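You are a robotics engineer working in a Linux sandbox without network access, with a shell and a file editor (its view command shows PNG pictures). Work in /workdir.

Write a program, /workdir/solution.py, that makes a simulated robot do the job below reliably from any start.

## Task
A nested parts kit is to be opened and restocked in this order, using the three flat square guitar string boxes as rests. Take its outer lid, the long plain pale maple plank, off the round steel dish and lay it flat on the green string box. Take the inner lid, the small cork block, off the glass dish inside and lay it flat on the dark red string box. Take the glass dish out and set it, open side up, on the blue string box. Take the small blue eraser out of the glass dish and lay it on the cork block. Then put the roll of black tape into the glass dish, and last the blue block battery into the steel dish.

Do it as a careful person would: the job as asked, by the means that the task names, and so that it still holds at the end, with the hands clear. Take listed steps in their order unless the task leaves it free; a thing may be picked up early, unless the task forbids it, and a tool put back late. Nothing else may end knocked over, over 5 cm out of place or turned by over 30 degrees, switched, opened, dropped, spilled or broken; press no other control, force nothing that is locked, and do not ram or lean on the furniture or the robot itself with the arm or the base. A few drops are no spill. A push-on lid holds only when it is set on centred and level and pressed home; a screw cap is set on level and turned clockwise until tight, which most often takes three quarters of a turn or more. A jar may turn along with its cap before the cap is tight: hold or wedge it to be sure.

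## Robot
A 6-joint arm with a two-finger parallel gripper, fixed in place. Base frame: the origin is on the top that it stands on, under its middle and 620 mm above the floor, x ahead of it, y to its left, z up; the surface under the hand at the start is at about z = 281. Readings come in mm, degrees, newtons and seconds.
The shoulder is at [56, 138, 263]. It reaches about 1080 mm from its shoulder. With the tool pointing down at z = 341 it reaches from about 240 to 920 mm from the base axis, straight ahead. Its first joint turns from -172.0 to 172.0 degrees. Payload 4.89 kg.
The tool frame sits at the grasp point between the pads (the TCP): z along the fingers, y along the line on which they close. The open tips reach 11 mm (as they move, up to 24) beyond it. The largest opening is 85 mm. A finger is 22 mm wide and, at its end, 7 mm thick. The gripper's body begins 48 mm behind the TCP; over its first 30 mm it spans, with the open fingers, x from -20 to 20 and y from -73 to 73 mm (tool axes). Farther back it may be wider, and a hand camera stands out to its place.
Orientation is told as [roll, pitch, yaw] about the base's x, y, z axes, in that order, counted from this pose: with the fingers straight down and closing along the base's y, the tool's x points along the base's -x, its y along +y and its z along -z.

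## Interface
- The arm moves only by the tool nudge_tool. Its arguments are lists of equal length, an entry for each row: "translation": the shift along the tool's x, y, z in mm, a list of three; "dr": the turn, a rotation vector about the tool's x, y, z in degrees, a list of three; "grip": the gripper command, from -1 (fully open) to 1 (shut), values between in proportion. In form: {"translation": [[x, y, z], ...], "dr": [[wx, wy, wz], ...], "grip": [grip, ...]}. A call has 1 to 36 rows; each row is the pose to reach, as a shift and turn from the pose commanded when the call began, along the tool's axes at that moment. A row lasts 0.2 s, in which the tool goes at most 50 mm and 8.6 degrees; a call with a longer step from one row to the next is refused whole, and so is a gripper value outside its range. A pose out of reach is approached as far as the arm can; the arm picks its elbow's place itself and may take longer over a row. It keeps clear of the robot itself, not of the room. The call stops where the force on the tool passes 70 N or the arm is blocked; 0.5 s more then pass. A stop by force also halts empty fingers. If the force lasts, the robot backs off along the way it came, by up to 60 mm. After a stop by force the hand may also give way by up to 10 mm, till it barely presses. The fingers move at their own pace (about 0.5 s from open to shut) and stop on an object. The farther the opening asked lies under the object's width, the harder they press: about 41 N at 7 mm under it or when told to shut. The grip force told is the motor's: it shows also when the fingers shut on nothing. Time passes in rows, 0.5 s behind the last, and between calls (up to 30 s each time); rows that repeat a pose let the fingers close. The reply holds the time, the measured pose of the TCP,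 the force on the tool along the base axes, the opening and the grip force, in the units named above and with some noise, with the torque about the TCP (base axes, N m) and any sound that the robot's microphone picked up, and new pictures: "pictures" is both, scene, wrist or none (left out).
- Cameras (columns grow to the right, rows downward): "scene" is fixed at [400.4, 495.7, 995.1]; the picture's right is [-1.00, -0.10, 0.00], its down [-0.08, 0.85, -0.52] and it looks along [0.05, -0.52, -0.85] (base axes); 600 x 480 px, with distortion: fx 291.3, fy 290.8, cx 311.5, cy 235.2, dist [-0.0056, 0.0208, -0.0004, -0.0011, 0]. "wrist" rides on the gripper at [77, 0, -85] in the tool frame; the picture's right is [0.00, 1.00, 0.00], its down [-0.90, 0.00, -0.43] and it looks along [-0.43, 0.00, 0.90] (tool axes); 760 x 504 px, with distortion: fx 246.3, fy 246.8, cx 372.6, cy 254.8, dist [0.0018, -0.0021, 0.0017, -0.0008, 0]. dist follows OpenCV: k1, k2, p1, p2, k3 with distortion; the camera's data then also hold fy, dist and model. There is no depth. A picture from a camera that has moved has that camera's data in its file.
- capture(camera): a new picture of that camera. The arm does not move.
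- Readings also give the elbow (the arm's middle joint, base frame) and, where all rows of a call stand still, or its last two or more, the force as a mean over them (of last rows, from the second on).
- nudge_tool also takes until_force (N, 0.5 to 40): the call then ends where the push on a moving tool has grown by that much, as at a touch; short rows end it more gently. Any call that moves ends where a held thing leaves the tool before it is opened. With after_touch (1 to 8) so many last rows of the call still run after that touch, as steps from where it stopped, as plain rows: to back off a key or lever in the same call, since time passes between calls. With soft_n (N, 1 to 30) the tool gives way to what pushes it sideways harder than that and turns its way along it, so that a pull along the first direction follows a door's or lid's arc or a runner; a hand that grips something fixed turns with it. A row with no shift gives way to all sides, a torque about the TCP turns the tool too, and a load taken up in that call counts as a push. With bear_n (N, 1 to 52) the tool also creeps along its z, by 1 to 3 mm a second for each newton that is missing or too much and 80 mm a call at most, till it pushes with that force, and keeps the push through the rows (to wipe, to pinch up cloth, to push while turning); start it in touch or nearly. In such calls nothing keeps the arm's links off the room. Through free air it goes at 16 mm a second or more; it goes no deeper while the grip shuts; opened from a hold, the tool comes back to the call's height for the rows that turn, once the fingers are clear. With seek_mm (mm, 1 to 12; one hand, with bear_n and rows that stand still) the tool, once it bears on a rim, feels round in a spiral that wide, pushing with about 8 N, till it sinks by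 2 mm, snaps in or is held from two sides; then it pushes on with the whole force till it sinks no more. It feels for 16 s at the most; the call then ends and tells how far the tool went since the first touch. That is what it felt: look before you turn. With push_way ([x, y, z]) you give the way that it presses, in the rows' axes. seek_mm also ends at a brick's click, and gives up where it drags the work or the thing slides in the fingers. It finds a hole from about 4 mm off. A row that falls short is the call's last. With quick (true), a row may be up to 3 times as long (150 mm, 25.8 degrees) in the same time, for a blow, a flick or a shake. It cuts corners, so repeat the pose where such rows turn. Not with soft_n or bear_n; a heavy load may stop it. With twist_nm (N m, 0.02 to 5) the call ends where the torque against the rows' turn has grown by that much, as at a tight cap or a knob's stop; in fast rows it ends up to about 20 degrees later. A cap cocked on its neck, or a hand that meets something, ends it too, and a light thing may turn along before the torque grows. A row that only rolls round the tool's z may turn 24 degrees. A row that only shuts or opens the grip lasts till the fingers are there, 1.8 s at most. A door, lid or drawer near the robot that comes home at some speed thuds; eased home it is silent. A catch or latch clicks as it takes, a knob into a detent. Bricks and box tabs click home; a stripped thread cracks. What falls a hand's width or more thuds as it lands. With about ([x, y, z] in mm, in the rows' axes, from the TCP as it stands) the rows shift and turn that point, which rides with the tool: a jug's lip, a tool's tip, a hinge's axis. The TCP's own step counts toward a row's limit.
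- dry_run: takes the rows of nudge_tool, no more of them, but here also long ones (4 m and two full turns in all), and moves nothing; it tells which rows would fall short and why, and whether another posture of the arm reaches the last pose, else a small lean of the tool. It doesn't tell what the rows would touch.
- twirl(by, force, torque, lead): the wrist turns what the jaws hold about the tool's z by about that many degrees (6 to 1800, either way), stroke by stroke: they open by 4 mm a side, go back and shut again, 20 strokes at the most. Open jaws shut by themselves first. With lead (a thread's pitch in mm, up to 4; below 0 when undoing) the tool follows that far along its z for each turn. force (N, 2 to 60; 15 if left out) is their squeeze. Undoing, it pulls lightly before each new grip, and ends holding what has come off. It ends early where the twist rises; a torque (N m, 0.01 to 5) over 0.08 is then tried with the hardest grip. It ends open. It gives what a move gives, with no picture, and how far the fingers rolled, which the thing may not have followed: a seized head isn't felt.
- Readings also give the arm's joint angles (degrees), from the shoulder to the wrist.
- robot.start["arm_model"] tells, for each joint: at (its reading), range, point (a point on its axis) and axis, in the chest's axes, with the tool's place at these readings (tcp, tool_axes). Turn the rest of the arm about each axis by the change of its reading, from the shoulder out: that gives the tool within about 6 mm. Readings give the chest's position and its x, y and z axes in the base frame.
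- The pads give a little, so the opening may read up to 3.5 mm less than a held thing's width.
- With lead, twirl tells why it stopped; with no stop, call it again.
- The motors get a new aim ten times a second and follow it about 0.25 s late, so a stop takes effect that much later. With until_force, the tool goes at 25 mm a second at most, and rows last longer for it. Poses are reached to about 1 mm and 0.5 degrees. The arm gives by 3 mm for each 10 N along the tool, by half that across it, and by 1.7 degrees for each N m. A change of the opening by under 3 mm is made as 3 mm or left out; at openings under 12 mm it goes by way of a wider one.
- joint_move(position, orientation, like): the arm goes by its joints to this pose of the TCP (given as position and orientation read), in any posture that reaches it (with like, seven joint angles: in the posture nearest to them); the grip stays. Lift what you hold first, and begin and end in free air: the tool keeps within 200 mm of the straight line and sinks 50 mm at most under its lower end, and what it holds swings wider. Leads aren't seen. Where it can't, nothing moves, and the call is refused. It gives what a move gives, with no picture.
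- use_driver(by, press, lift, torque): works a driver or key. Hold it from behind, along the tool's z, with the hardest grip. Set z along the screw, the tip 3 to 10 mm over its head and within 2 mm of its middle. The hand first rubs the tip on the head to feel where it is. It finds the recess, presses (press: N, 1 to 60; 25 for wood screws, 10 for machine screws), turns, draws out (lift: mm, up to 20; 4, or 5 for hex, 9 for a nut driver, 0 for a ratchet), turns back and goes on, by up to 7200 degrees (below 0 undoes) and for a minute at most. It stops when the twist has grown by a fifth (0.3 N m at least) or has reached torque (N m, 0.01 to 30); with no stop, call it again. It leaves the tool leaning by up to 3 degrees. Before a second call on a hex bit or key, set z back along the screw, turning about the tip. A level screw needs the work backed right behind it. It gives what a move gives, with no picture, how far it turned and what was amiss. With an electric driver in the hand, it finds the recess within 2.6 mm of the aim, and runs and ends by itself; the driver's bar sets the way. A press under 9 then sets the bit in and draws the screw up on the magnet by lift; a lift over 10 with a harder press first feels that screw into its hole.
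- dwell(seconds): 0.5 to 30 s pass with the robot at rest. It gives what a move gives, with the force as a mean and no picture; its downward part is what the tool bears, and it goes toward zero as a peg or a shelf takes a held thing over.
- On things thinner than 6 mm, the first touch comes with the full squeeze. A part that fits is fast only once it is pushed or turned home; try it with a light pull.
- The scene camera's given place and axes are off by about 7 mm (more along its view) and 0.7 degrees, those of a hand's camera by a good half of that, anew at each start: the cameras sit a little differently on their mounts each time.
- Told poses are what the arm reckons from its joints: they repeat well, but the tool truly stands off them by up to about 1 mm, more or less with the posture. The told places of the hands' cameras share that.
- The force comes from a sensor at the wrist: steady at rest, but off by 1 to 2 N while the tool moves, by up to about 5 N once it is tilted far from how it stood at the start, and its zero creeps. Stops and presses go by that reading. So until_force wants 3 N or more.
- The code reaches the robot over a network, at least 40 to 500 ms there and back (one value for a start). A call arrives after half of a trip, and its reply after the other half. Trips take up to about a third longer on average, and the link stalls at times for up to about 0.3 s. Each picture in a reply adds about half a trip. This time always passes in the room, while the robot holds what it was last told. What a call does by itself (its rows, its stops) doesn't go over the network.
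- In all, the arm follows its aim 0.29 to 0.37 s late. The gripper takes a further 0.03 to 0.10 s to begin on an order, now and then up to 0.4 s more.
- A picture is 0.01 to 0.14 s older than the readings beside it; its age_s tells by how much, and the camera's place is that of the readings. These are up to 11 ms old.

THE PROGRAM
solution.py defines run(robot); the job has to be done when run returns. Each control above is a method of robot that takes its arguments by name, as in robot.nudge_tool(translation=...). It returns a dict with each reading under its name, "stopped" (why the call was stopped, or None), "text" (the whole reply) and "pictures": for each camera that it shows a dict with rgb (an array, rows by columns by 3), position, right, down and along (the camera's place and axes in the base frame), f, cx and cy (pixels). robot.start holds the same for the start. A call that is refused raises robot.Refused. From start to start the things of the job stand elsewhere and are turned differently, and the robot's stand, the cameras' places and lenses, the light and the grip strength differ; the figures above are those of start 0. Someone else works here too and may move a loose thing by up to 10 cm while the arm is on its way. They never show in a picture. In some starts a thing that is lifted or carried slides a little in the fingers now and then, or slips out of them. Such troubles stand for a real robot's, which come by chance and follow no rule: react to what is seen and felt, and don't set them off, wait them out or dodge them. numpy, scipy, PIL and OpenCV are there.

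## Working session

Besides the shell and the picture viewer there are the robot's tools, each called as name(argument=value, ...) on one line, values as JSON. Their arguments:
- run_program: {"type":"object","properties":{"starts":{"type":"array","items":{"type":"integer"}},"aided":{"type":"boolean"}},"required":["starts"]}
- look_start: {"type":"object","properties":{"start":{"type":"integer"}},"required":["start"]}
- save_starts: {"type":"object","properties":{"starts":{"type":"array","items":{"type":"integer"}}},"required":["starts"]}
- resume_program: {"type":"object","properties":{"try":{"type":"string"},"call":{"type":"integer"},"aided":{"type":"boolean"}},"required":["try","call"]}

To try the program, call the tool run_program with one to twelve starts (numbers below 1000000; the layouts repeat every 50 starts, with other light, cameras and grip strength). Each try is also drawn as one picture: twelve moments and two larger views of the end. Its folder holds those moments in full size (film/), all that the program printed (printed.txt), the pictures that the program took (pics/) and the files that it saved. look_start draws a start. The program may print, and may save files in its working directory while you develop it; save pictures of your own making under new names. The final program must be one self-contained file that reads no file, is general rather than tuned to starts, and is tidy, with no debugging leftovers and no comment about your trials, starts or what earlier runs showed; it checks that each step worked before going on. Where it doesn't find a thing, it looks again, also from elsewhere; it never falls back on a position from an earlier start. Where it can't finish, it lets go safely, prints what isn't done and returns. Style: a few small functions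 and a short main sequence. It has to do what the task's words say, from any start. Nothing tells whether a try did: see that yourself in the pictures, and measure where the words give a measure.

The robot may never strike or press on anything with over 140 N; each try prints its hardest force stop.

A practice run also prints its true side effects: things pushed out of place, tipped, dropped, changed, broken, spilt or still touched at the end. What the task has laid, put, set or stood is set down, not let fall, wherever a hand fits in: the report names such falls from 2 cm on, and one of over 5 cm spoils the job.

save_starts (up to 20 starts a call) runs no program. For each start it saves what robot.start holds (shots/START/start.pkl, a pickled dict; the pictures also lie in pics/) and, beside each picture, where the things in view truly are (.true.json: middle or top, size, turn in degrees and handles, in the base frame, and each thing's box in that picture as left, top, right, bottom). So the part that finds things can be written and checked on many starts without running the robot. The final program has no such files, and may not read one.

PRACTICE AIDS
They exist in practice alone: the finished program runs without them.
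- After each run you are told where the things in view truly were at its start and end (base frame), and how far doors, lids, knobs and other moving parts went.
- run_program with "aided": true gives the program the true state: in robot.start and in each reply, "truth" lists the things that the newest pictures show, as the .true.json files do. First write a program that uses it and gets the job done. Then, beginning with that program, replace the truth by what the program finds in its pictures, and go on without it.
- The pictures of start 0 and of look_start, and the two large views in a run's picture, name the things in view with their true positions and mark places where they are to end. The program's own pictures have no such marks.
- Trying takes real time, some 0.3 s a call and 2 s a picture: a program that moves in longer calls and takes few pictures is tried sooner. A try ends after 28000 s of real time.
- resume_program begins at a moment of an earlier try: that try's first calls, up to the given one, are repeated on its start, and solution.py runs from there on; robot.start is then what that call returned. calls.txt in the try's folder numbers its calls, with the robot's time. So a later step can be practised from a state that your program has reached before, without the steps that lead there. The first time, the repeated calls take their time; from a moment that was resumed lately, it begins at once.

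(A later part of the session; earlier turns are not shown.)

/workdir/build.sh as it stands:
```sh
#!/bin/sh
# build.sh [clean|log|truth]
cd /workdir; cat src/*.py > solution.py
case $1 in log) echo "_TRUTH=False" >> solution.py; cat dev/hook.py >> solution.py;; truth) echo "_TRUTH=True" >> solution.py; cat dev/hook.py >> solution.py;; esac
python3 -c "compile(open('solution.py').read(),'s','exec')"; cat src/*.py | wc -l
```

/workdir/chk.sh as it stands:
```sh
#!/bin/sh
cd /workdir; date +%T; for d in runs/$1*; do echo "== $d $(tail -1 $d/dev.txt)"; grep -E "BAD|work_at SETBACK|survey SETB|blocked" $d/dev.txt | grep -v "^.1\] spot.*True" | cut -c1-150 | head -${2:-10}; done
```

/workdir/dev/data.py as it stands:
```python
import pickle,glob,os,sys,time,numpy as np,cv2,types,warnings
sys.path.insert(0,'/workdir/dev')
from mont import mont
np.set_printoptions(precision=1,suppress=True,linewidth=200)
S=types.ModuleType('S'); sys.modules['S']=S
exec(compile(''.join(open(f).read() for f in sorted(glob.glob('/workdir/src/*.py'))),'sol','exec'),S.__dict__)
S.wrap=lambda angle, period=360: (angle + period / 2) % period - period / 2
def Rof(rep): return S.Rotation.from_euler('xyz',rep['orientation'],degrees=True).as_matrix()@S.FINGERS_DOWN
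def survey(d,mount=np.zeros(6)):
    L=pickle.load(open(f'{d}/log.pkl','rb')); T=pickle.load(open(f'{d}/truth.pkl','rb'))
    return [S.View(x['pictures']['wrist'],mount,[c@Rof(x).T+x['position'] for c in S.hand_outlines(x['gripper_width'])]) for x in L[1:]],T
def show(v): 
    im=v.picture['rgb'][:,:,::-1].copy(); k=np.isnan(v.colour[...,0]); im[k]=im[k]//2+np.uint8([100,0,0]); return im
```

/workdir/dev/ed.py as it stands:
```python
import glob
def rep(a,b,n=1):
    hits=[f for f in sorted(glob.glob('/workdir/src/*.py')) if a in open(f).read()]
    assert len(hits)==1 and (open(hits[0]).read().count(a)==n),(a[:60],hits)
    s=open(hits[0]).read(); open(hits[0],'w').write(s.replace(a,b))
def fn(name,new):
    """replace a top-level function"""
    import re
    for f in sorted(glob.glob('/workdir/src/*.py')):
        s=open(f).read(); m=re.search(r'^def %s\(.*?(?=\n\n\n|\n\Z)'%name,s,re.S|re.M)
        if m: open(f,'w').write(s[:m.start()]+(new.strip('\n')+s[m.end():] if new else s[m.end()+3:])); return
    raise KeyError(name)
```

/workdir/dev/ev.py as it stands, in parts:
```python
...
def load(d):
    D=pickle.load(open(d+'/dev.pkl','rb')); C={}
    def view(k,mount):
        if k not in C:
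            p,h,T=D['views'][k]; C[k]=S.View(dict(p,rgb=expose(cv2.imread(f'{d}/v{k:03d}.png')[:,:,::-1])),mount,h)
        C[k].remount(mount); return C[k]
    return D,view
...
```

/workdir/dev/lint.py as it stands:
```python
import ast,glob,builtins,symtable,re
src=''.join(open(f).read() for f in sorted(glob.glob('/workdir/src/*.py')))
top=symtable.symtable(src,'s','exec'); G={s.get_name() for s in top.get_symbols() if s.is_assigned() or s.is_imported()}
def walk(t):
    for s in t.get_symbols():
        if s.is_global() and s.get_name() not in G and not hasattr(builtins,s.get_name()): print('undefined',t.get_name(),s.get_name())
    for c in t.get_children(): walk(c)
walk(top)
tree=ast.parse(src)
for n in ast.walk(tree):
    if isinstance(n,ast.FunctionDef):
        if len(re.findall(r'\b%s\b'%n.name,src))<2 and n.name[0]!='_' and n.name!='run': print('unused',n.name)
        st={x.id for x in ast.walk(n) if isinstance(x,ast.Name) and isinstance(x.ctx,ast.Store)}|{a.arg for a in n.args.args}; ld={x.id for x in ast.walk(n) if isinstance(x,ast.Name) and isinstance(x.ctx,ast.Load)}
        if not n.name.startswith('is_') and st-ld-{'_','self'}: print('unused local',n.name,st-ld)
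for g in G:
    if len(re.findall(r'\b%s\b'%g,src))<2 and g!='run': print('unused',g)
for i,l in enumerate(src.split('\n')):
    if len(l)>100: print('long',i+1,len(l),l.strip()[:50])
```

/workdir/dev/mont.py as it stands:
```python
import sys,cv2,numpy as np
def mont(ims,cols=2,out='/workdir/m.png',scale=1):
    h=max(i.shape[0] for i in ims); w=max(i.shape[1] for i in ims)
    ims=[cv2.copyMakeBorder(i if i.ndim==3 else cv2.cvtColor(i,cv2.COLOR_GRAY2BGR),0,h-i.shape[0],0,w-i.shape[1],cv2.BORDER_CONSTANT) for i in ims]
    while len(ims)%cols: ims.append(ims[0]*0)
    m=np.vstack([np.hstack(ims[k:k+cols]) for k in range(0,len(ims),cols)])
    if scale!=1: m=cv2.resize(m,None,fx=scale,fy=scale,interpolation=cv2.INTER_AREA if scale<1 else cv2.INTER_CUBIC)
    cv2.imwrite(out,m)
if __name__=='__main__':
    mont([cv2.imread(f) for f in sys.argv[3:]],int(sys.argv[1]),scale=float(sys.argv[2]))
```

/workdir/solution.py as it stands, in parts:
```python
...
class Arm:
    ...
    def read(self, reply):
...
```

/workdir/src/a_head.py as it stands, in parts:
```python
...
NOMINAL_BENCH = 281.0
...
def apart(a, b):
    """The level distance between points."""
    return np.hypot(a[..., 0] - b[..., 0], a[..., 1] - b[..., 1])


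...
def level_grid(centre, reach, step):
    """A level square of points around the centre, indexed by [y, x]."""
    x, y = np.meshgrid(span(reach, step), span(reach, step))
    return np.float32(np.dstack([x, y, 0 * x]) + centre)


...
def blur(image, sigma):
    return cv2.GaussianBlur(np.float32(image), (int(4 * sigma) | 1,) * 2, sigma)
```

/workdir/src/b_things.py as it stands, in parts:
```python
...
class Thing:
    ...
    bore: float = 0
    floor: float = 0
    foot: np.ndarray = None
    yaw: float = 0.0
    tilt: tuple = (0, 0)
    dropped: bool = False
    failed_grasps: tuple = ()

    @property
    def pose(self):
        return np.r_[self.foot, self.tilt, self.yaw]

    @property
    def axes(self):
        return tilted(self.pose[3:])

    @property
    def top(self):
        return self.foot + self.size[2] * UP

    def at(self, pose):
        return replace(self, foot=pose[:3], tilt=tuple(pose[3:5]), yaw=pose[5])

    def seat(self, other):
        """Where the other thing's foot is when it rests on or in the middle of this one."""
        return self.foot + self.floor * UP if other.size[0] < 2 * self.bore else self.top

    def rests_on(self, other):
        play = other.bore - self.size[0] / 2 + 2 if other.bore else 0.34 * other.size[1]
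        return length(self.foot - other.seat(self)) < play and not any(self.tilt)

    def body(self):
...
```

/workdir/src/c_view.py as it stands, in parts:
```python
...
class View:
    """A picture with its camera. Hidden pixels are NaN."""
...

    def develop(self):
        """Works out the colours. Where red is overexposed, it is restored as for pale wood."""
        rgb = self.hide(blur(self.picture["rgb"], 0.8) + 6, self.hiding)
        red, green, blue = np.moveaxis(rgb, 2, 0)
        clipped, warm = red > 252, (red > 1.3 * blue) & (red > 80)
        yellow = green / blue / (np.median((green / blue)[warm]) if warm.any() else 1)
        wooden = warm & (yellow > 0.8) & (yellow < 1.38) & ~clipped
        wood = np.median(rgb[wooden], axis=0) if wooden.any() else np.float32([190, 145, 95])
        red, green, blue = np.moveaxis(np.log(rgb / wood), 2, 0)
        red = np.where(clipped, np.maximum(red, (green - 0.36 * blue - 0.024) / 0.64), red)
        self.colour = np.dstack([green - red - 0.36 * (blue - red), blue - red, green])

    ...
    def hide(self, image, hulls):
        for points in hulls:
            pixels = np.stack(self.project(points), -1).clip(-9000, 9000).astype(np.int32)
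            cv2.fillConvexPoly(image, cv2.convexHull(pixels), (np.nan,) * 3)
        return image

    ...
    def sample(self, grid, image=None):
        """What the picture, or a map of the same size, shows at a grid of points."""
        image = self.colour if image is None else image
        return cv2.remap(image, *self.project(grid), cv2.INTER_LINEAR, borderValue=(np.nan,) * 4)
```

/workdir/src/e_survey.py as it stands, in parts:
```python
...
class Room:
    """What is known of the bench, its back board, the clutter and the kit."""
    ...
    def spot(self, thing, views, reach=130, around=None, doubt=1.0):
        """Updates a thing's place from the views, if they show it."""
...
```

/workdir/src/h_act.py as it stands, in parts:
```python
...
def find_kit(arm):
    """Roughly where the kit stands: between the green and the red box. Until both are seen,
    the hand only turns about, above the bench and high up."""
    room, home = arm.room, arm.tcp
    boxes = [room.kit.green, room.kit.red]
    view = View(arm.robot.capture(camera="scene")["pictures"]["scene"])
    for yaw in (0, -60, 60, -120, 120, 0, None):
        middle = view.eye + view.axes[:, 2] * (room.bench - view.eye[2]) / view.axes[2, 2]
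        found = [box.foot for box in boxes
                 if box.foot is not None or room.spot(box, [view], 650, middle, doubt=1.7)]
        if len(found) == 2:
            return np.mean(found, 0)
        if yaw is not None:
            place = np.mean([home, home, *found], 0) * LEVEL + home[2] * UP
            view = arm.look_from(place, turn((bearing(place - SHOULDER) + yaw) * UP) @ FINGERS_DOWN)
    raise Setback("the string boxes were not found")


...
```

```bash
cd /workdir/dev && python3 - <<'E'
from ed import *
rep('''        clipped, warm = red > 252, (red > 1.3 * blue) & (red > 80)
        yellow = green / blue / (np.median((green / blue)[warm]) if warm.any() else 1)
        wooden = warm & (yellow > 0.8) & (yellow < 1.38) & ~clipped
        wood = np.median(rgb[wooden], axis=0) if wooden.any() else np.float32([190, 145, 95])
        red, green, blue = np.moveaxis(np.log(rgb / wood), 2, 0)
''','''        clipped = rgb[..., 0] > 252
        red, green, blue = np.moveaxis(np.log(rgb / self.wood_colour(rgb, clipped)), 2, 0)
''')
rep('''self.hiding)
        red, green, blue = np.moveaxis(rgb, 2, 0)
''','''self.hiding)
''')
rep('''    def develop(self):
''','''    @property
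    def aim(self):
        """Where the camera's axis meets the bench."""
        return self.eye + self.axes[:, 2] * (NOMINAL_BENCH - self.eye[2]) / self.axes[2, 2]

    def wood_colour(self, rgb, clipped):
        """The typical colour of all that is about as yellow as the bench around the aim."""
        red, green, blue = np.moveaxis(rgb, 2, 0)
        yellow = np.where((red > 1.3 * blue) & (red > 80), green / blue, 0)
        bench = self.sample(level_grid(self.aim, 300, 5), yellow)
        yellow /= np.median(np.r_[bench[bench > 0], 1.5])
        wooden = (yellow > 0.8) & (yellow < 1.38) & ~clipped
        return np.median(rgb[wooden], axis=0) if wooden.any() else np.float32([190, 145, 95])

    def develop(self):
''')
rep('''        middle = view.eye + view.axes[:, 2] * (room.bench - view.eye[2]) / view.axes[2, 2]
''','')
rep('[view], 650, middle, doubt','[view], 650, view.aim, doubt')
E
cat > t25.py <<'E'
from data import *
import json
from multiprocessing import Pool
def work(d):
    try: D=pickle.load(open(d+'/dev.pkl','rb'))
    except Exception: return []
    out=[]
    for k,(p,h,T) in D['views'].items():
        if not h: continue
        v=S.View(dict(p,rgb=cv2.imread(f'{d}/v{k:03d}.png')[:,:,::-1]),np.zeros(6),h)
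        assert v.colour.dtype==np.float32
        rgb=v.hide(S.blur(v.picture['rgb'],0.8)+6,v.hiding); w=v.wood_colour(rgb,rgb[...,0]>252)
        out.append([k,np.log(w[1]/w[0])-0.36*np.log(w[2]/w[0]),np.log(w[2]/w[0])])
    o=np.array(out); o[:,1:]-=np.median(o[:,1:],0)
    return [(d[-12:],*r) for r in o]
def scene(d):
    st=pickle.load(open(d+'/start.pkl','rb')); T={t['name']:t for k in ('wrist','scene') for t in json.load(open(f'{d}/pics/000_{k}.true.json'))['things']}
    v=S.View(st['pictures']['scene']); room=S.Room(); o=[]
    for b,n in ((room.kit.green,'green string box'),(room.kit.red,'red string box')):
        ok=room.spot(b,[v],650,v.aim,doubt=1.7)
        o.append(-1 if not ok else S.apart(b.foot,np.array(T[n]['centre'])) if n in T else 999)
    return int(d.split('/')[-1]),o
if __name__=='__main__':
    cv2.setNumThreads(1)
    with Pool(2) as p:
        R=p.map(scene,glob.glob('/workdir/shots/*'))
        print('missed',sorted(k for k,o in R if min(o)<0)); print('wrong',[(k,o) for k,o in R if max(o)>50])
        R=sum(p.map(work,sorted(glob.glob('/workdir/runs/04*')+glob.glob('/workdir/runs/033*')),1),[])
    print(len(R)); 
    for j in (2,3): print([(r[0],int(r[1]),'%.3f %.3f'%r[2:]) for r in sorted(R,key=lambda r:-abs(r[j]))[:6]])
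E
OMP_NUM_THREADS=1 python3 t25.py
```

```text
missed [2, 23, 34, 59, 71, 84, 100, 105, 134, 179, 184, 209, 214]
wrong [(179, [np.float64(56.37108507900822), -1])]
2369
[('040_start127', 190, '-0.055 0.137'), ('/041_start67', 20, '-0.032 -0.011'), ('040_start123', 20, '-0.029 -0.009'), ('040_start127', 20, '-0.029 0.004'), ('040_start127', 178, '-0.025 -0.005'), ('040_start127', 114, '-0.024 0.015')]
[('040_start127', 190, '-0.055 0.137'), ('/033_start59', 67, '0.002 -0.112'), ('/040_start56', 65, '0.005 -0.111'), ('/033_start61', 44, '0.005 -0.107'), ('/033_start59', 46, '-0.006 -0.106'), ('/033_start61', 40, '0.005 -0.105')]
```

```bash
cd /workdir && ./build.sh log && python3 dev/lint.py
```

```text
1353
undefined top self
```

run_program(starts=[74,179,115], aided=true)

```text
start 74: the program ran to its end; ended at 463 s after 230 calls; force stops 0; side effects: none; picture: runs/042_start74/film.png
truly, at the start (base frame, mm): maple blank middle [680.0, 200.0, 342.0], turned 180.0 degrees; green string box middle [645.0, 14.0, 286.0], turned -30.0 degrees; red string box middle [757.0, 350.0, 286.0], turned 3.0 degrees; glass dish middle [680.0, 200.0, 307.0], turned 180.0 degrees; blue string box middle [510.0, 339.0, 286.0], turned -98.0 degrees; black insulating tape middle [964.0, -14.0, 290.0], turned -9.0 degrees; block battery middle [812.0, 6.0, 305.0], turned 45.0 degrees; steel parts dish middle [680.0, 200.0, 302.0], turned 180.0 degrees; lab beaker middle [515.0, -70.0, 329.0], turned 180.0 degrees; kitchen scale middle [360.0, 0.0, 290.0], turned 180.0 degrees; kitchen scale tare button middle [305.0, 86.0, 300.0], slid to -0.0 (shut 0.0, open 2.0)
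truly, at the end (base frame, mm): maple blank middle [645.0, 14.0, 301.0], turned 150.0 degrees; green string box middle [645.0, 14.0, 285.0], turned -30.0 degrees; cork sanding block middle [758.0, 350.0, 296.0], turned -180.0 degrees; red string box middle [757.0, 350.0, 286.0], turned 3.0 degrees; glass dish middle [509.0, 341.0, 302.0], turned -179.0 degrees; blue string box middle [510.0, 339.0, 286.0], turned -98.0 degrees; blue fret eraser middle [757.0, 351.0, 304.0], turned -179.0 degrees; black insulating tape middle [508.0, 338.0, 303.0], turned 4.0 degrees; block battery middle [679.0, 199.0, 319.0], turned 41.0 degrees; steel parts dish middle [680.0, 200.0, 302.0], turned -180.0 degrees; kitchen scale tare button middle [305.0, 86.0, 300.0], slid to -0.0 (shut 0.0, open 2.0); kitchen scale middle [360.0, 0.0, 290.0], turned 180.0 degrees
truly, parts that move: kitchen scale tare button slides from 0 (shut) to 2 (open) mm: -0 at the start, -0 to -0 on the way, -0 at the end; red pliers handle turns from 0 (shut) to 32 (open) degrees: -0 at the start, -0 to -0 on the way, -0 at the end; white jig wire turns from -8 (shut) to 22 (open) degrees: 12 at the start, 12 to 12 on the way, 12 at the end

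start 179: the program ran to its end; ended at 600 s after 253 calls; force stops 0; side effects: none; picture: runs/042_start179/film.png
truly, at the start (base frame, mm): maple blank middle [680.0, 200.0, 342.0], turned 180.0 degrees; green string box middle [649.0, -8.0, 286.0], turned -94.0 degrees; red string box middle [698.0, 375.0, 286.0], turned -85.0 degrees; glass dish middle [680.0, 200.0, 307.0], turned 180.0 degrees; blue string box middle [460.0, 234.0, 286.0], turned 1.0 degrees; black insulating tape middle [865.0, 3.0, 290.0], turned -14.0 degrees; block battery middle [1108.0, -14.0, 305.0], turned 51.0 degrees; steel parts dish middle [680.0, 200.0, 302.0], turned 180.0 degrees; lab beaker middle [515.0, -70.0, 329.0], turned 180.0 degrees; kitchen scale middle [360.0, 0.0, 290.0], turned 180.0 degrees; kitchen scale tare button middle [305.0, 86.0, 300.0], slid to -0.0 (shut 0.0, open 2.0)
truly, at the end (base frame, mm): maple blank middle [651.0, -6.0, 301.0], turned 165.0 degrees; green string box middle [649.0, -8.0, 285.0], turned -94.0 degrees; cork sanding block middle [698.0, 376.0, 296.0], turned -165.0 degrees; red string box middle [698.0, 375.0, 286.0], turned -85.0 degrees; glass dish middle [458.0, 235.0, 302.0], turned -149.0 degrees; blue string box middle [460.0, 234.0, 286.0], turned 1.0 degrees; blue fret eraser middle [697.0, 376.0, 304.0], turned -148.0 degrees; black insulating tape middle [458.0, 232.0, 303.0], turned 32.0 degrees; block battery middle [680.0, 200.0, 319.0], turned 54.0 degrees; steel parts dish middle [680.0, 200.0, 302.0], turned 180.0 degrees; kitchen scale tare button middle [305.0, 86.0, 300.0], slid to -0.0 (shut 0.0, open 2.0); kitchen scale middle [360.0, 0.0, 290.0], turned 180.0 degrees; lab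 beaker middle [515.0, -70.0, 329.0], turned 180.0 degrees
truly, parts that move: kitchen scale tare button slides from 0 (shut) to 2 (open) mm: -0 at the start, -0 to -0 on the way, -0 at the end; white jig wire turns from -8 (shut) to 22 (open) degrees: 12 at the start, 12 to 12 on the way, 12 at the end; red pliers handle turns from 0 (shut) to 32 (open) degrees: -0 at the start, -0 to -0 on the way, -0 at the end
Setback: the fingers missed the tape.

start 115: the program ran to its end; ended at 495 s after 212 calls; force stops 0; side effects: none; picture: runs/042_start115/film.png
truly, at the start (base frame, mm): maple blank middle [680.0, 200.0, 342.0], turned 180.0 degrees; green string box middle [909.0, -38.0, 286.0], turned 3.0 degrees; red string box middle [668.0, 362.0, 286.0], turned 155.0 degrees; glass dish middle [680.0, 200.0, 307.0], turned 180.0 degrees; blue string box middle [527.0, 213.0, 286.0], turned -25.0 degrees; black insulating tape middle [807.0, 80.0, 290.0], turned -109.0 degrees; block battery middle [960.0, 142.0, 305.0], turned -100.0 degrees; steel parts dish middle [680.0, 200.0, 302.0], turned 180.0 degrees; kitchen scale tare button middle [305.0, 86.0, 300.0], slid to -0.0 (shut 0.0, open 2.0); kitchen scale middle [360.0, 0.0, 290.0], turned 180.0 degrees; lab beaker middle [515.0, -70.0, 329.0], turned 180.0 degrees
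truly, at the end (base frame, mm): maple blank middle [910.0, -31.0, 301.0], turned -162.0 degrees; green string box middle [909.0, -38.0, 285.0], turned 3.0 degrees; cork sanding block middle [669.0, 362.0, 296.0], turned -165.0 degrees; red string box middle [668.0, 362.0, 286.0], turned 155.0 degrees; glass dish middle [529.0, 214.0, 302.0], turned -166.0 degrees; blue string box middle [527.0, 213.0, 286.0], turned -25.0 degrees; blue fret eraser middle [669.0, 363.0, 304.0], turned -165.0 degrees; black insulating tape middle [529.0, 211.0, 303.0], turned -110.0 degrees; block battery middle [680.0, 200.0, 319.0], turned -85.0 degrees; steel parts dish middle [680.0, 200.0, 302.0], turned -180.0 degrees; kitchen scale tare button middle [305.0, 86.0, 300.0], slid to -0.0 (shut 0.0, open 2.0); kitchen scale middle [360.0, 0.0, 290.0], turned 180.0 degrees; lab beaker middle [515.0, -70.0, 329.0], turned 180.0 degrees
truly, parts that move: kitchen scale tare button slides from 0 (shut) to 2 (open) mm: -0 at the start, -0 to -0 on the way, -0 at the end; white jig wire turns from -8 (shut) to 22 (open) degrees: 12 at the start, 12 to 12 on the way, 12 at the end; red pliers handle turns from 0 (shut) to 32 (open) degrees: -0 at the start, -0 to -0 on the way, -0 at the end
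```

```bash
cd /workdir && ./chk.sh 042 | grep -v "glass dish 1 False" | cut -c1-150
```

```text
09:01:34
== runs/042_start115 [212] end clock 494.8 real 578
== runs/042_start179 [253] end clock 599.4 real 691
[1] spot red box 1 False 0.20 None 0 (100, 100, 9) BAD
[3] spot red box 1 True 0.67 [695.4 363.4 281. ] 6 (100, 100, 9) err [ -2.6 -11.6   0. ] yaw 1 tilt 0 BAD
[164] work_at SETBACK the fingers missed the tape
[215] spot battery 1 True 0.89 [1115.8  -13.9  280.6] 193 (26, 17, 45) err [ 7.8  0.1 -0.4] yaw -38 tilt 0 BAD
== runs/042_start74 [230] end clock 463.1 real 572
```

```bash
cd /workdir && ./build.sh clean && grep -n -i -E "truth|open\(|pickle|imwrite|dev hook" solution.py; python3 -c "import ast;ast.parse(open('solution.py').read())"; md5sum solution.py; cp solution.py /tmp/solution_v1.py
```

```text
1353
e7c116ce208db2e9a80daa4570a730a4  solution.py
```

run_program(starts=[40,41,42,43,44,45,46,47,48,49], aided=false)

```text
start 40: the program ran to its end; ended at 490 s after 236 calls; force stops 0; side effects: none; picture: runs/043_start40/film.png
truly, at the start (base frame, mm): maple blank middle [680.0, 200.0, 342.0], turned 180.0 degrees; green string box middle [745.0, -16.0, 286.0], turned 52.0 degrees; red string box middle [730.0, 404.0, 286.0], turned 175.0 degrees; glass dish middle [680.0, 200.0, 307.0], turned 180.0 degrees; blue string box middle [450.0, 314.0, 286.0], turned 162.0 degrees; black insulating tape middle [931.0, -42.0, 290.0], turned 75.0 degrees; block battery middle [764.0, 99.0, 305.0], turned 23.0 degrees; steel parts dish middle [680.0, 200.0, 302.0], turned 180.0 degrees; kitchen scale tare button middle [305.0, 86.0, 300.0], slid to -0.0 (shut 0.0, open 2.0); kitchen scale middle [360.0, 0.0, 290.0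], turned 180.0 degrees; lab beaker middle [515.0, -70.0, 329.0], turned 180.0 degrees
truly, at the end (base frame, mm): maple blank middle [743.0, -15.0, 301.0], turned 147.0 degrees; green string box middle [745.0, -16.0, 285.0], turned 52.0 degrees; cork sanding block middle [731.0, 404.0, 296.0], turned -165.0 degrees; red string box middle [730.0, 404.0, 286.0], turned 175.0 degrees; glass dish middle [451.0, 312.0, 302.0], turned -176.0 degrees; blue string box middle [450.0, 314.0, 286.0], turned 162.0 degrees; blue fret eraser middle [731.0, 403.0, 304.0], turned -162.0 degrees; black insulating tape middle [450.0, 316.0, 303.0], turned 144.0 degrees; block battery middle [680.0, 199.0, 319.0], turned 12.0 degrees; steel parts dish middle [680.0, 200.0, 302.0], turned 180.0 degrees; kitchen scale middle [360.0, 0.0, 290.0], turned 180.0 degrees
truly, parts that move: kitchen scale tare button slides from 0 (shut) to 2 (open) mm: -0 at the start, -0 to -0 on the way, -0 at the end; red pliers handle turns from 0 (shut) to 32 (open) degrees: -0 at the start, -0 to -0 on the way, -0 at the end; white jig wire turns from -8 (shut) to 22 (open) degrees: 12 at the start, 12 to 12 on the way, 12 at the end

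start 41: the program ran to its end; ended at 468 s after 229 calls; force stops 0; side effects: none; picture: runs/043_start41/film.png
truly, at the start (base frame, mm): maple blank middle [680.0, 200.0, 342.0], turned 180.0 degrees; green string box middle [904.0, -21.0, 286.0], turned -106.0 degrees; red string box middle [623.0, 383.0, 286.0], turned 27.0 degrees; glass dish middle [680.0, 200.0, 307.0], turned 180.0 degrees; blue string box middle [404.0, 350.0, 286.0], turned -18.0 degrees; black insulating tape middle [951.0, 167.0, 290.0], turned -145.0 degrees; block battery middle [1048.0, -30.0, 305.0], turned -160.0 degrees; steel parts dish middle [680.0, 200.0, 302.0], turned 180.0 degrees; kitchen scale tare button middle [305.0, 86.0, 300.0], slid to -0.0 (shut 0.0, open 2.0); kitchen scale middle [360.0, 0.0, 290.0], turned 180.0 degrees
truly, at the end (base frame, mm): maple blank middle [903.0, -19.0, 301.0], turned -156.0 degrees; green string box middle [904.0, -21.0, 285.0], turned -106.0 degrees; cork sanding block middle [624.0, 384.0, 296.0], turned -165.0 degrees; red string box middle [623.0, 383.0, 286.0], turned 27.0 degrees; glass dish middle [405.0, 354.0, 302.0], turned -166.0 degrees; blue string box middle [404.0, 350.0, 286.0], turned -18.0 degrees; blue fret eraser middle [623.0, 384.0, 304.0], turned -165.0 degrees; black insulating tape middle [405.0, 351.0, 303.0], turned -140.0 degrees
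truly, parts that move: kitchen scale tare button slides from 0 (shut) to 2 (open) mm: -0 at the start, -0 to -0 on the way, -0 at the end; white jig wire turns from -8 (shut) to 22 (open) degrees: 12 at the start, 12 to 12 on the way, 12 at the end; red pliers handle turns from 0 (shut) to 32 (open) degrees: -0 at the start, -0 to -0 on the way, -0 at the end

start 42: the program ran to its end; ended at 487 s after 234 calls; force stops 0; side effects: none; picture: runs/043_start42/film.png
truly, at the start (base frame, mm): maple blank middle [680.0, 150.0, 342.0], turned 180.0 degrees; green string box middle [852.0, -127.0, 286.0], turned -31.0 degrees; red string box middle [750.0, 297.0, 286.0], turned 100.0 degrees; glass dish middle [680.0, 150.0, 307.0], turned 180.0 degrees; blue string box middle [458.0, 179.0, 286.0], turned 80.0 degrees; black insulating tape middle [854.0, 115.0, 290.0], turned -142.0 degrees; block battery middle [981.0, 128.0, 305.0], turned 85.0 degrees; steel parts dish middle [680.0, 150.0, 302.0], turned 180.0 degrees; lab beaker middle [515.0, -120.0, 329.0], turned 180.0 degrees; kitchen scale middle [360.0, -50.0, 290.0], turned 180.0 degrees; kitchen scale tare button middle [305.0, 36.0, 300.0], slid to -0.0 (shut 0.0, open 2.0)
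truly, at the end (base frame, mm): maple blank middle [859.0, -83.0, 301.0], turned -171.0 degrees; green string box middle [858.0, -97.0, 285.0], turned -32.0 degrees; cork sanding block middle [751.0, 298.0, 296.0], turned 180.0 degrees; red string box middle [750.0, 297.0, 286.0], turned 100.0 degrees; glass dish middle [459.0, 181.0, 302.0], turned -180.0 degrees; blue string box middle [458.0, 179.0, 286.0], turned 80.0 degrees; blue fret eraser middle [751.0, 298.0, 304.0], turned -180.0 degrees; black insulating tape middle [459.0, 178.0, 303.0], turned -142.0 degrees; block battery middle [680.0, 149.0, 319.0], turned 82.0 degrees; steel parts dish middle [680.0, 150.0, 302.0], turned 180.0 degrees; kitchen scale tare button middle [305.0, 36.0, 300.0], slid to -0.0 (shut 0.0, open 2.0); kitchen scale middle [360.0, -50.0, 290.0], turned 180.0 degrees; lab beaker middle [515.0, -120.0, 329.0], turned 180.0 degrees
truly, parts that move: kitchen scale tare button slides from 0 (shut) to 2 (open) mm: -0 at the start, -0 to -0 on the way, -0 at the end; white jig wire turns from -8 (shut) to 22 (open) degrees: 12 at the start, 12 to 12 on the way, 12 at the end; red pliers handle turns from 0 (shut) to 32 (open) degrees: -0 at the start, -0 to -0 on the way, -0 at the end

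start 43: the program ran to its end; ended at 467 s after 229 calls; force stops 0; side effects: none; picture: runs/043_start43/film.png
truly, at the start (base frame, mm): maple blank middle [680.0, 150.0, 342.0], turned 180.0 degrees; green string box middle [727.0, -34.0, 286.0], turned 101.0 degrees; red string box middle [653.0, 306.0, 286.0], turned -19.0 degrees; glass dish middle [680.0, 150.0, 307.0], turned 180.0 degrees; blue string box middle [444.0, 257.0, 286.0], turned 145.0 degrees; black insulating tape middle [863.0, -105.0, 290.0], turned -174.0 degrees; block battery middle [975.0, 92.0, 305.0], turned 53.0 degrees; steel parts dish middle [680.0, 150.0, 302.0], turned 180.0 degrees; kitchen scale tare button middle [305.0, 36.0, 300.0], slid to -0.0 (shut 0.0, open 2.0); kitchen scale middle [360.0, -50.0, 290.0], turned 180.0 degrees; lab beaker middle [515.0, -120.0, 329.0], turned 180.0 degrees
truly, at the end (base frame, mm): maple blank middle [727.0, -32.0, 301.0], turned -177.0 degrees; green string box middle [727.0, -34.0, 285.0], turned 101.0 degrees; cork sanding block middle [653.0, 307.0, 296.0], turned -165.0 degrees; red string box middle [653.0, 306.0, 286.0], turned -18.0 degrees; glass dish middle [445.0, 258.0, 302.0], turned 180.0 degrees; blue string box middle [444.0, 257.0, 286.0], turned 145.0 degrees; blue fret eraser middle [654.0, 307.0, 304.0], turned -165.0 degrees; black insulating tape middle [446.0, 261.0, 303.0], turned -101.0 degrees; block battery middle [681.0, 151.0, 319.0], turned 82.0 degrees; steel parts dish middle [680.0, 150.0, 302.0], turned -180.0 degrees; kitchen scale tare button middle [305.0, 36.0, 300.0], slid to -0.0 (shut 0.0, open 2.0)
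truly, parts that move: kitchen scale tare button slides from 0 (shut) to 2 (open) mm: -0 at the start, -0 to -0 on the way, -0 at the end; white jig wire turns from -8 (shut) to 22 (open) degrees: 12 at the start, 12 to 12 on the way, 12 at the end; red pliers handle turns from 0 (shut) to 32 (open) degrees: -0 at the start, -0 to -0 on the way, -0 at the end

start 44: the program ran to its end; ended at 475 s after 235 calls; force stops 0; side effects: none; picture: runs/043_start44/film.png
truly, at the start (base frame, mm): maple blank middle [680.0, 200.0, 342.0], turned 180.0 degrees; green string box middle [682.0, -61.0, 286.0], turned -174.0 degrees; red string box middle [707.0, 390.0, 286.0], turned 109.0 degrees; glass dish middle [680.0, 200.0, 307.0], turned 180.0 degrees; blue string box middle [447.0, 262.0, 286.0], turned 170.0 degrees; black insulating tape middle [965.0, 21.0, 290.0], turned 98.0 degrees; block battery middle [1107.0, -8.0, 305.0], turned -145.0 degrees; steel parts dish middle [680.0, 200.0, 302.0], turned 180.0 degrees; kitchen scale tare button middle [305.0, 86.0, 300.0], slid to -0.0 (shut 0.0, open 2.0); kitchen scale middle [360.0, 0.0, 290.0], turned 180.0 degrees
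truly, at the end (base frame, mm): maple blank middle [687.0, -42.0, 301.0], turned 159.0 degrees; cork sanding block middle [708.0, 390.0, 296.0], turned -165.0 degrees; red string box middle [707.0, 390.0, 286.0], turned 109.0 degrees; glass dish middle [448.0, 262.0, 302.0], turned -165.0 degrees; blue string box middle [447.0, 262.0, 286.0], turned 170.0 degrees; blue fret eraser middle [708.0, 390.0, 304.0], turned -165.0 degrees; black insulating tape middle [453.0, 260.0, 303.0], turned 112.0 degrees; block battery middle [680.0, 201.0, 319.0], turned -146.0 degrees; steel parts dish middle [680.0, 200.0, 302.0], turned 180.0 degrees; kitchen scale middle [360.0, 0.0, 290.0], turned 180.0 degrees; lab beaker middle [515.0, -70.0, 329.0], turned 180.0 degrees
truly, parts that move: kitchen scale tare button slides from 0 (shut) to 2 (open) mm: -0 at the start, -0 to -0 on the way, -0 at the end; white jig wire turns from -8 (shut) to 22 (open) degrees: 12 at the start, 12 to 12 on the way, 12 at the end; red pliers handle turns from 0 (shut) to 32 (open) degrees: -0 at the start, -0 to -0 on the way, -0 at the end
Setback: the tape slipped out of the fingers.

start 45: the program ran to its end; ended at 499 s after 233 calls; force stops 0; side effects: none; picture: runs/043_start45/film.png
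truly, at the start (base frame, mm): maple blank middle [680.0, 150.0, 342.0], turned 180.0 degrees; green string box middle [840.0, -124.0, 286.0], turned -151.0 degrees; red string box middle [735.0, 313.0, 286.0], turned -108.0 degrees; glass dish middle [680.0, 150.0, 307.0], turned 180.0 degrees; blue string box middle [513.0, 276.0, 286.0], turned -138.0 degrees; black insulating tape middle [960.0, -23.0, 290.0], turned -36.0 degrees; block battery middle [868.0, 24.0, 305.0], turned -42.0 degrees; steel parts dish middle [680.0, 150.0, 302.0], turned 180.0 degrees; kitchen scale tare button middle [305.0, 36.0, 300.0], slid to -0.0 (shut 0.0, open 2.0); kitchen scale middle [360.0, -50.0, 290.0], turned 180.0 degrees; lab beaker middle [515.0, -120.0, 329.0], turned 180.0 degrees
truly, at the end (base frame, mm): cork sanding block middle [736.0, 314.0, 296.0], turned -180.0 degrees; red string box middle [735.0, 313.0, 286.0], turned -107.0 degrees; glass dish middle [513.0, 279.0, 302.0], turned -179.0 degrees; blue string box middle [513.0, 276.0, 286.0], turned -137.0 degrees; blue fret eraser middle [736.0, 315.0, 304.0], turned -180.0 degrees; black insulating tape middle [514.0, 274.0, 303.0], turned 35.0 degrees; block battery middle [681.0, 151.0, 319.0], turned 1.0 degrees; steel parts dish middle [680.0, 150.0, 302.0], turned 180.0 degrees; yellow polishing cloth middle [907.0, 247.0, 283.0], its own corners [[966.0, 337.0, 282.0], [815.0, 308.0, 283.0], [853.0, 160.0, 284.0], [999.0, 187.0, 283.0]], 97% lying open
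truly, parts that move: kitchen scale tare button slides from 0 (shut) to 2 (open) mm: -0 at the start, -0 to -0 on the way, -0 at the end; white jig wire turns from -8 (shut) to 22 (open) degrees: 12 at the start, 12 to 12 on the way, 12 at the end; red pliers handle turns from 0 (shut) to 32 (open) degrees: -0 at the start, -0 to -0 on the way, -0 at the end

start 46: the program ran to its end; ended at 629 s after 248 calls; force stops 0; side effects: none; picture: runs/043_start46/film.png
truly, at the start (base frame, mm): maple blank middle [680.0, 150.0, 342.0], turned 180.0 degrees; green string box middle [859.0, -119.0, 286.0], turned -120.0 degrees; red string box middle [648.0, 328.0, 286.0], turned -142.0 degrees; glass dish middle [680.0, 150.0, 307.0], turned 180.0 degrees; blue string box middle [461.0, 210.0, 286.0], turned 52.0 degrees; black insulating tape middle [765.0, 278.0, 290.0], turned -117.0 degrees; block battery middle [850.0, 43.0, 305.0], turned 159.0 degrees; steel parts dish middle [680.0, 150.0, 302.0], turned 180.0 degrees; kitchen scale tare button middle [305.0, 36.0, 300.0], slid to -0.0 (shut 0.0, open 2.0)
truly, at the end (base frame, mm): maple blank middle [852.0, -86.0, 301.0], turned -171.0 degrees; green string box middle [852.0, -89.0, 285.0], turned -121.0 degrees; cork sanding block middle [649.0, 327.0, 296.0], turned -165.0 degrees; red string box middle [648.0, 328.0, 286.0], turned -142.0 degrees; glass dish middle [462.0, 211.0, 302.0], turned 150.0 degrees; blue string box middle [461.0, 210.0, 286.0], turned 52.0 degrees; blue fret eraser middle [649.0, 327.0, 304.0], turned 165.0 degrees; black insulating tape middle [461.0, 207.0, 303.0], turned -133.0 degrees; block battery middle [679.0, 148.0, 319.0],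 turned 170.0 degrees; steel parts dish middle [680.0, 150.0, 302.0], turned 180.0 degrees; kitchen scale tare button middle [305.0, 36.0, 300.0], slid to -0.0 (shut 0.0, open 2.0); kitchen scale middle [360.0, -50.0, 290.0], turned 180.0 degrees; lab beaker middle [515.0, -120.0, 329.0], turned 180.0 degrees
truly, parts that move: kitchen scale tare button slides from 0 (shut) to 2 (open) mm: -0 at the start, -0 to -0 on the way, -0 at the end; white jig wire turns from -8 (shut) to 22 (open) degrees: 12 at the start, 12 to 12 on the way, 12 at the end; red pliers handle turns from 0 (shut) to 32 (open) degrees: -0 at the start, -0 to -0 on the way, -0 at the end
Setback: the string boxes were not found.

start 47: the program ran to its end; ended at 430 s after 212 calls; force stops 0; side effects: none; picture: runs/043_start47/film.png
truly, at the start (base frame, mm): maple blank middle [680.0, 200.0, 342.0], turned 180.0 degrees; green string box middle [767.0, -80.0, 286.0], turned 101.0 degrees; red string box middle [739.0, 388.0, 286.0], turned -132.0 degrees; glass dish middle [680.0, 200.0, 307.0], turned 180.0 degrees; blue string box middle [449.0, 324.0, 286.0], turned 109.0 degrees; black insulating tape middle [809.0, 101.0, 290.0], turned 156.0 degrees; block battery middle [1105.0, 212.0, 305.0], turned -173.0 degrees; steel parts dish middle [680.0, 200.0, 302.0], turned 180.0 degrees; lab beaker middle [515.0, -70.0, 329.0], turned 180.0 degrees; kitchen scale middle [360.0, 0.0, 290.0], turned 180.0 degrees; kitchen scale tare button middle [305.0, 86.0, 300.0], slid to -0.0 (shut 0.0, open 2.0)
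truly, at the end (base frame, mm): maple blank middle [766.0, -60.0, 301.0], turned -171.0 degrees; green string box middle [767.0, -80.0, 285.0], turned 101.0 degrees; cork sanding block middle [739.0, 387.0, 296.0], turned -165.0 degrees; red string box middle [739.0, 388.0, 286.0], turned -131.0 degrees; glass dish middle [451.0, 319.0, 302.0], turned -165.0 degrees; blue string box middle [449.0, 324.0, 286.0], turned 109.0 degrees; blue fret eraser middle [740.0, 387.0, 304.0], turned -165.0 degrees; black insulating tape middle [448.0, 324.0, 303.0], turned -175.0 degrees; block battery middle [679.0, 199.0, 319.0], turned -168.0 degrees; steel parts dish middle [680.0, 200.0, 302.0], turned 180.0 degrees; kitchen scale tare button middle [305.0, 86.0, 300.0], slid to -0.0 (shut 0.0, open 2.0); kitchen scale middle [360.0, 0.0, 290.0], turned 180.0 degrees
truly, parts that move: kitchen scale tare button slides from 0 (shut) to 2 (open) mm: -0 at the start, -0 to -0 on the way, -0 at the end; red pliers handle turns from 0 (shut) to 32 (open) degrees: -0 at the start, -0 to -0 on the way, -0 at the end; white jig wire turns from -8 (shut) to 22 (open) degrees: 12 at the start, 12 to 12 on the way, 12 at the end

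start 48: the program ran to its end; ended at 482 s after 230 calls; force stops 0; side effects: none; picture: runs/043_start48/film.png
truly, at the start (base frame, mm): maple blank middle [680.0, 200.0, 342.0], turned 180.0 degrees; green string box middle [806.0, 38.0, 286.0], turned 173.0 degrees; red string box middle [742.0, 377.0, 286.0], turned 139.0 degrees; glass dish middle [680.0, 200.0, 307.0], turned 180.0 degrees; blue string box middle [429.0, 244.0, 286.0], turned 29.0 degrees; black insulating tape middle [1042.0, 1.0, 290.0], turned -178.0 degrees; block battery middle [970.0, 9.0, 305.0], turned -86.0 degrees; steel parts dish middle [680.0, 200.0, 302.0], turned 180.0 degrees; kitchen scale tare button middle [305.0, 86.0, 300.0], slid to -0.0 (shut 0.0, open 2.0); kitchen scale middle [360.0, 0.0, 290.0], turned 180.0 degrees
truly, at the end (base frame, mm): maple blank middle [806.0, 39.0, 301.0], turned -123.0 degrees; green string box middle [806.0, 38.0, 285.0], turned 173.0 degrees; cork sanding block middle [743.0, 377.0, 296.0], turned -165.0 degrees; red string box middle [742.0, 377.0, 286.0], turned 139.0 degrees; glass dish middle [429.0, 245.0, 302.0], turned -180.0 degrees; blue string box middle [429.0, 244.0, 286.0], turned 29.0 degrees; blue fret eraser middle [743.0, 378.0, 304.0], turned -165.0 degrees; black insulating tape middle [426.0, 248.0, 303.0], turned -130.0 degrees; block battery middle [678.0, 200.0, 319.0], turned -84.0 degrees; steel parts dish middle [680.0, 200.0, 302.0], turned 180.0 degrees; kitchen scale tare button middle [305.0, 86.0, 300.0], slid to -0.0 (shut 0.0, open 2.0); kitchen scale middle [360.0, 0.0, 290.0], turned 180.0 degrees; lab beaker middle [515.0, -70.0, 329.0], turned 180.0 degrees
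truly, parts that move: kitchen scale tare button slides from 0 (shut) to 2 (open) mm: -0 at the start, -0 to -0 on the way, -0 at the end; white jig wire turns from -8 (shut) to 22 (open) degrees: 12 at the start, 12 to 12 on the way, 12 at the end; red pliers handle turns from 0 (shut) to 32 (open) degrees: -0 at the start, -0 to -0 on the way, -0 at the end

start 49: the program ran to its end; ended at 534 s after 229 calls; force stops 0; side effects: none; picture: runs/043_start49/film.png
truly, at the start (base frame, mm): maple blank middle [250.0, -680.0, 342.0], turned 90.0 degrees; green string box middle [3.0, -716.0, 286.0], turned 128.0 degrees; red string box middle [442.0, -743.0, 286.0], turned -25.0 degrees; glass dish middle [250.0, -680.0, 307.0], turned 90.0 degrees; blue string box middle [358.0, -419.0, 286.0], turned 149.0 degrees; black insulating tape middle [69.0, -978.0, 290.0], turned -90.0 degrees; block battery middle [60.0, -894.0, 305.0], turned -23.0 degrees; steel parts dish middle [250.0, -680.0, 302.0], turned 90.0 degrees; kitchen scale tare button middle [136.0, -305.0, 300.0], slid to -0.0 (shut 0.0, open 2.0); kitchen scale middle [50.0, -360.0, 290.0], turned 90.0 degrees
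truly, at the end (base frame, mm): maple blank middle [16.0, -718.0, 301.0], turned 78.0 degrees; green string box middle [3.0, -716.0, 286.0], turned 128.0 degrees; cork sanding block middle [443.0, -743.0, 296.0], turned 105.0 degrees; red string box middle [442.0, -743.0, 286.0], turned -25.0 degrees; glass dish middle [358.0, -419.0, 302.0], turned 45.0 degrees; blue string box middle [358.0, -419.0, 286.0], turned 149.0 degrees; blue fret eraser middle [442.0, -742.0, 304.0], turned 105.0 degrees; black insulating tape middle [355.0, -421.0, 303.0], turned -76.0 degrees; block battery middle [249.0, -680.0, 319.0], turned -7.0 degrees; steel parts dish middle [250.0, -680.0, 302.0], turned 90.0 degrees; kitchen scale tare button middle [136.0, -305.0, 300.0], slid to -0.0 (shut 0.0, open 2.0); kitchen scale middle [50.0, -360.0, 290.0], turned 90.0 degrees
truly, parts that move: kitchen scale tare button slides from 0 (shut) to 2 (open) mm: -0 at the start, -0 to -0 on the way, -0 at the end; red pliers handle turns from 0 (shut) to 32 (open) degrees: -0 at the start, -0 to -0 on the way, -0 at the end; white jig wire turns from -8 (shut) to 22 (open) degrees: 12 at the start, 12 to 12 on the way, 12 at the end
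```

```bash
cd /workdir && for k in 41 45 46; do ls runs/043_start$k/pics | grep png | tr '\n' ' ' | sed 's/_wrist.png//g'; echo; done; ls runs/043_start41/film; head -30 runs/043_start46/calls.txt | cut -c1-110
```

```text
000_scene.png 000 001_scene.png 003 006 008 011 014 016 026 028 030 033 035 037 040 042 046 050 052 055 057 059 062 064 067 069 072 080 090 092 095 097 099 107 117 119 121 123 125 133 142 145 147 149 151 160 169 171 173 176 178 192 195 197 205 213 215 218 220 222 230 238 240 243 245 247 249 251 253 255 258 260 262 
000_scene.png 000 001_scene.png 003 006 008 011 014 016 026 028 030 033 035 037 040 042 046 050 053 055 057 060 063 065 068 070 073 081 091 093 096 098 100 108 117 120 122 124 127 129 138 147 149 151 153 156 165 173 176 178 181 184 198 200 203 210 219 221 223 225 228 235 244 246 248 250 252 255 257 259 261 263 265 267 
000_scene.png 000 001_scene.png 003 006 009 012 016 019 020_scene.png 022 025 027 030 032 036 038 049 051 054 056 059 061 064 066 070 074 076 079 081 083 086 088 091 093 105 108 110 112 115 117 120 128 137 139 141 144 146 154 163 165 167 169 171 179 188 190 192 194 197 205 214 216 218 221 223 230 239 241 244 246 248 256 264 266 269 271 273 275 277 279 281 283 286 288 
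00_0s.png
01_13s.png
02_44s.png
03_68s.png
04_125s.png
05_156s.png
06_197s.png
07_233s.png
08_275s.png
09_324s.png
10_412s.png
11_468s.png
1 0.3 s capture
2 4.4 s nudge_tool
3 4.9 s capture
4 8.8 s nudge_tool
5 9.3 s capture
6 15.0 s nudge_tool
7 15.5 s capture
8 22.8 s nudge_tool
9 23.3 s capture
10 32.1 s nudge_tool
11 33.6 s nudge_tool
12 34.2 s capture
13 39.9 s nudge_tool
14 40.3 s capture
15 41.3 s capture
16 44.4 s nudge_tool
17 44.9 s capture
18 48.8 s nudge_tool
19 49.3 s capture
20 52.4 s nudge_tool
21 52.9 s capture
22 55.8 s nudge_tool
23 56.3 s capture
24 60.4 s nudge_tool
25 60.9 s capture
26 66.9 s nudge_tool
27 67.4 s capture
28 71.5 s nudge_tool
29 72.0 s capture
30 76.9 s nudge_tool
```

```bash
cd /workdir && P=runs/043_start46/pics; python3 dev/mont.py 4 0.5 runs/043_start41/film/11_468s.png runs/043_start41/pics/240_wrist.png runs/043_start45/film/11_*.png runs/043_start45/pics/248_wrist.png $P/001_scene.png $P/003_wrist.png $P/006_wrist.png $P/009_wrist.png $P/012_wrist.png $P/016_wrist.png $P/019_wrist.png $P/022_wrist.png
```

```text
(no output)
```

View /workdir/m.png

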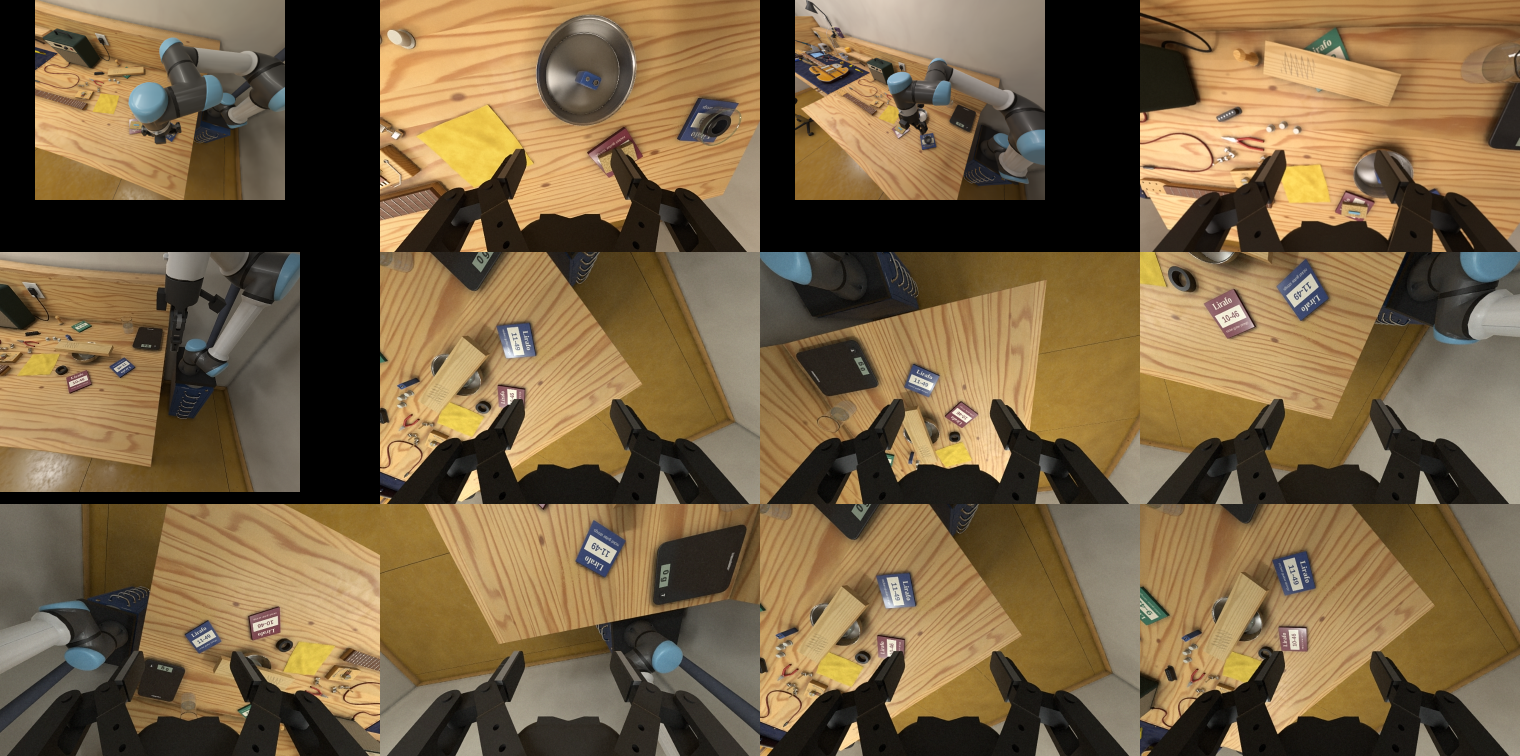

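save_starts(starts=[40,41,42,43,44,45,46,47,48,49,90,91,92,93,94,95,96,97,98,99])

```text
shots/40: start.pkl, pics/000_scene.true.json, pics/000_wrist.true.json
shots/41: start.pkl, pics/000_scene.true.json, pics/000_wrist.true.json
shots/42: start.pkl, pics/000_scene.true.json, pics/000_wrist.true.json
shots/43: start.pkl, pics/000_scene.true.json, pics/000_wrist.true.json
shots/44: start.pkl, pics/000_scene.true.json, pics/000_wrist.true.json
shots/45: start.pkl, pics/000_scene.true.json, pics/000_wrist.true.json
shots/46: start.pkl, pics/000_scene.true.json, pics/000_wrist.true.json
shots/47: start.pkl, pics/000_scene.true.json, pics/000_wrist.true.json
shots/48: start.pkl, pics/000_scene.true.json, pics/000_wrist.true.json
shots/49: start.pkl, pics/000_scene.true.json, pics/000_wrist.true.json
shots/90: start.pkl, pics/000_scene.true.json, pics/000_wrist.true.json
shots/91: start.pkl, pics/000_scene.true.json, pics/000_wrist.true.json
shots/92: start.pkl, pics/000_scene.true.json, pics/000_wrist.true.json
shots/93: start.pkl, pics/000_scene.true.json, pics/000_wrist.true.json
shots/94: start.pkl, pics/000_scene.true.json, pics/000_wrist.true.json
shots/95: start.pkl, pics/000_scene.true.json, pics/000_wrist.true.json
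shots/96: start.pkl, pics/000_scene.true.json, pics/000_wrist.true.json
shots/97: start.pkl, pics/000_scene.true.json, pics/000_wrist.true.json
shots/98: start.pkl, pics/000_scene.true.json, pics/000_wrist.true.json
shots/99: start.pkl, pics/000_scene.true.json, pics/000_wrist.true.json
```

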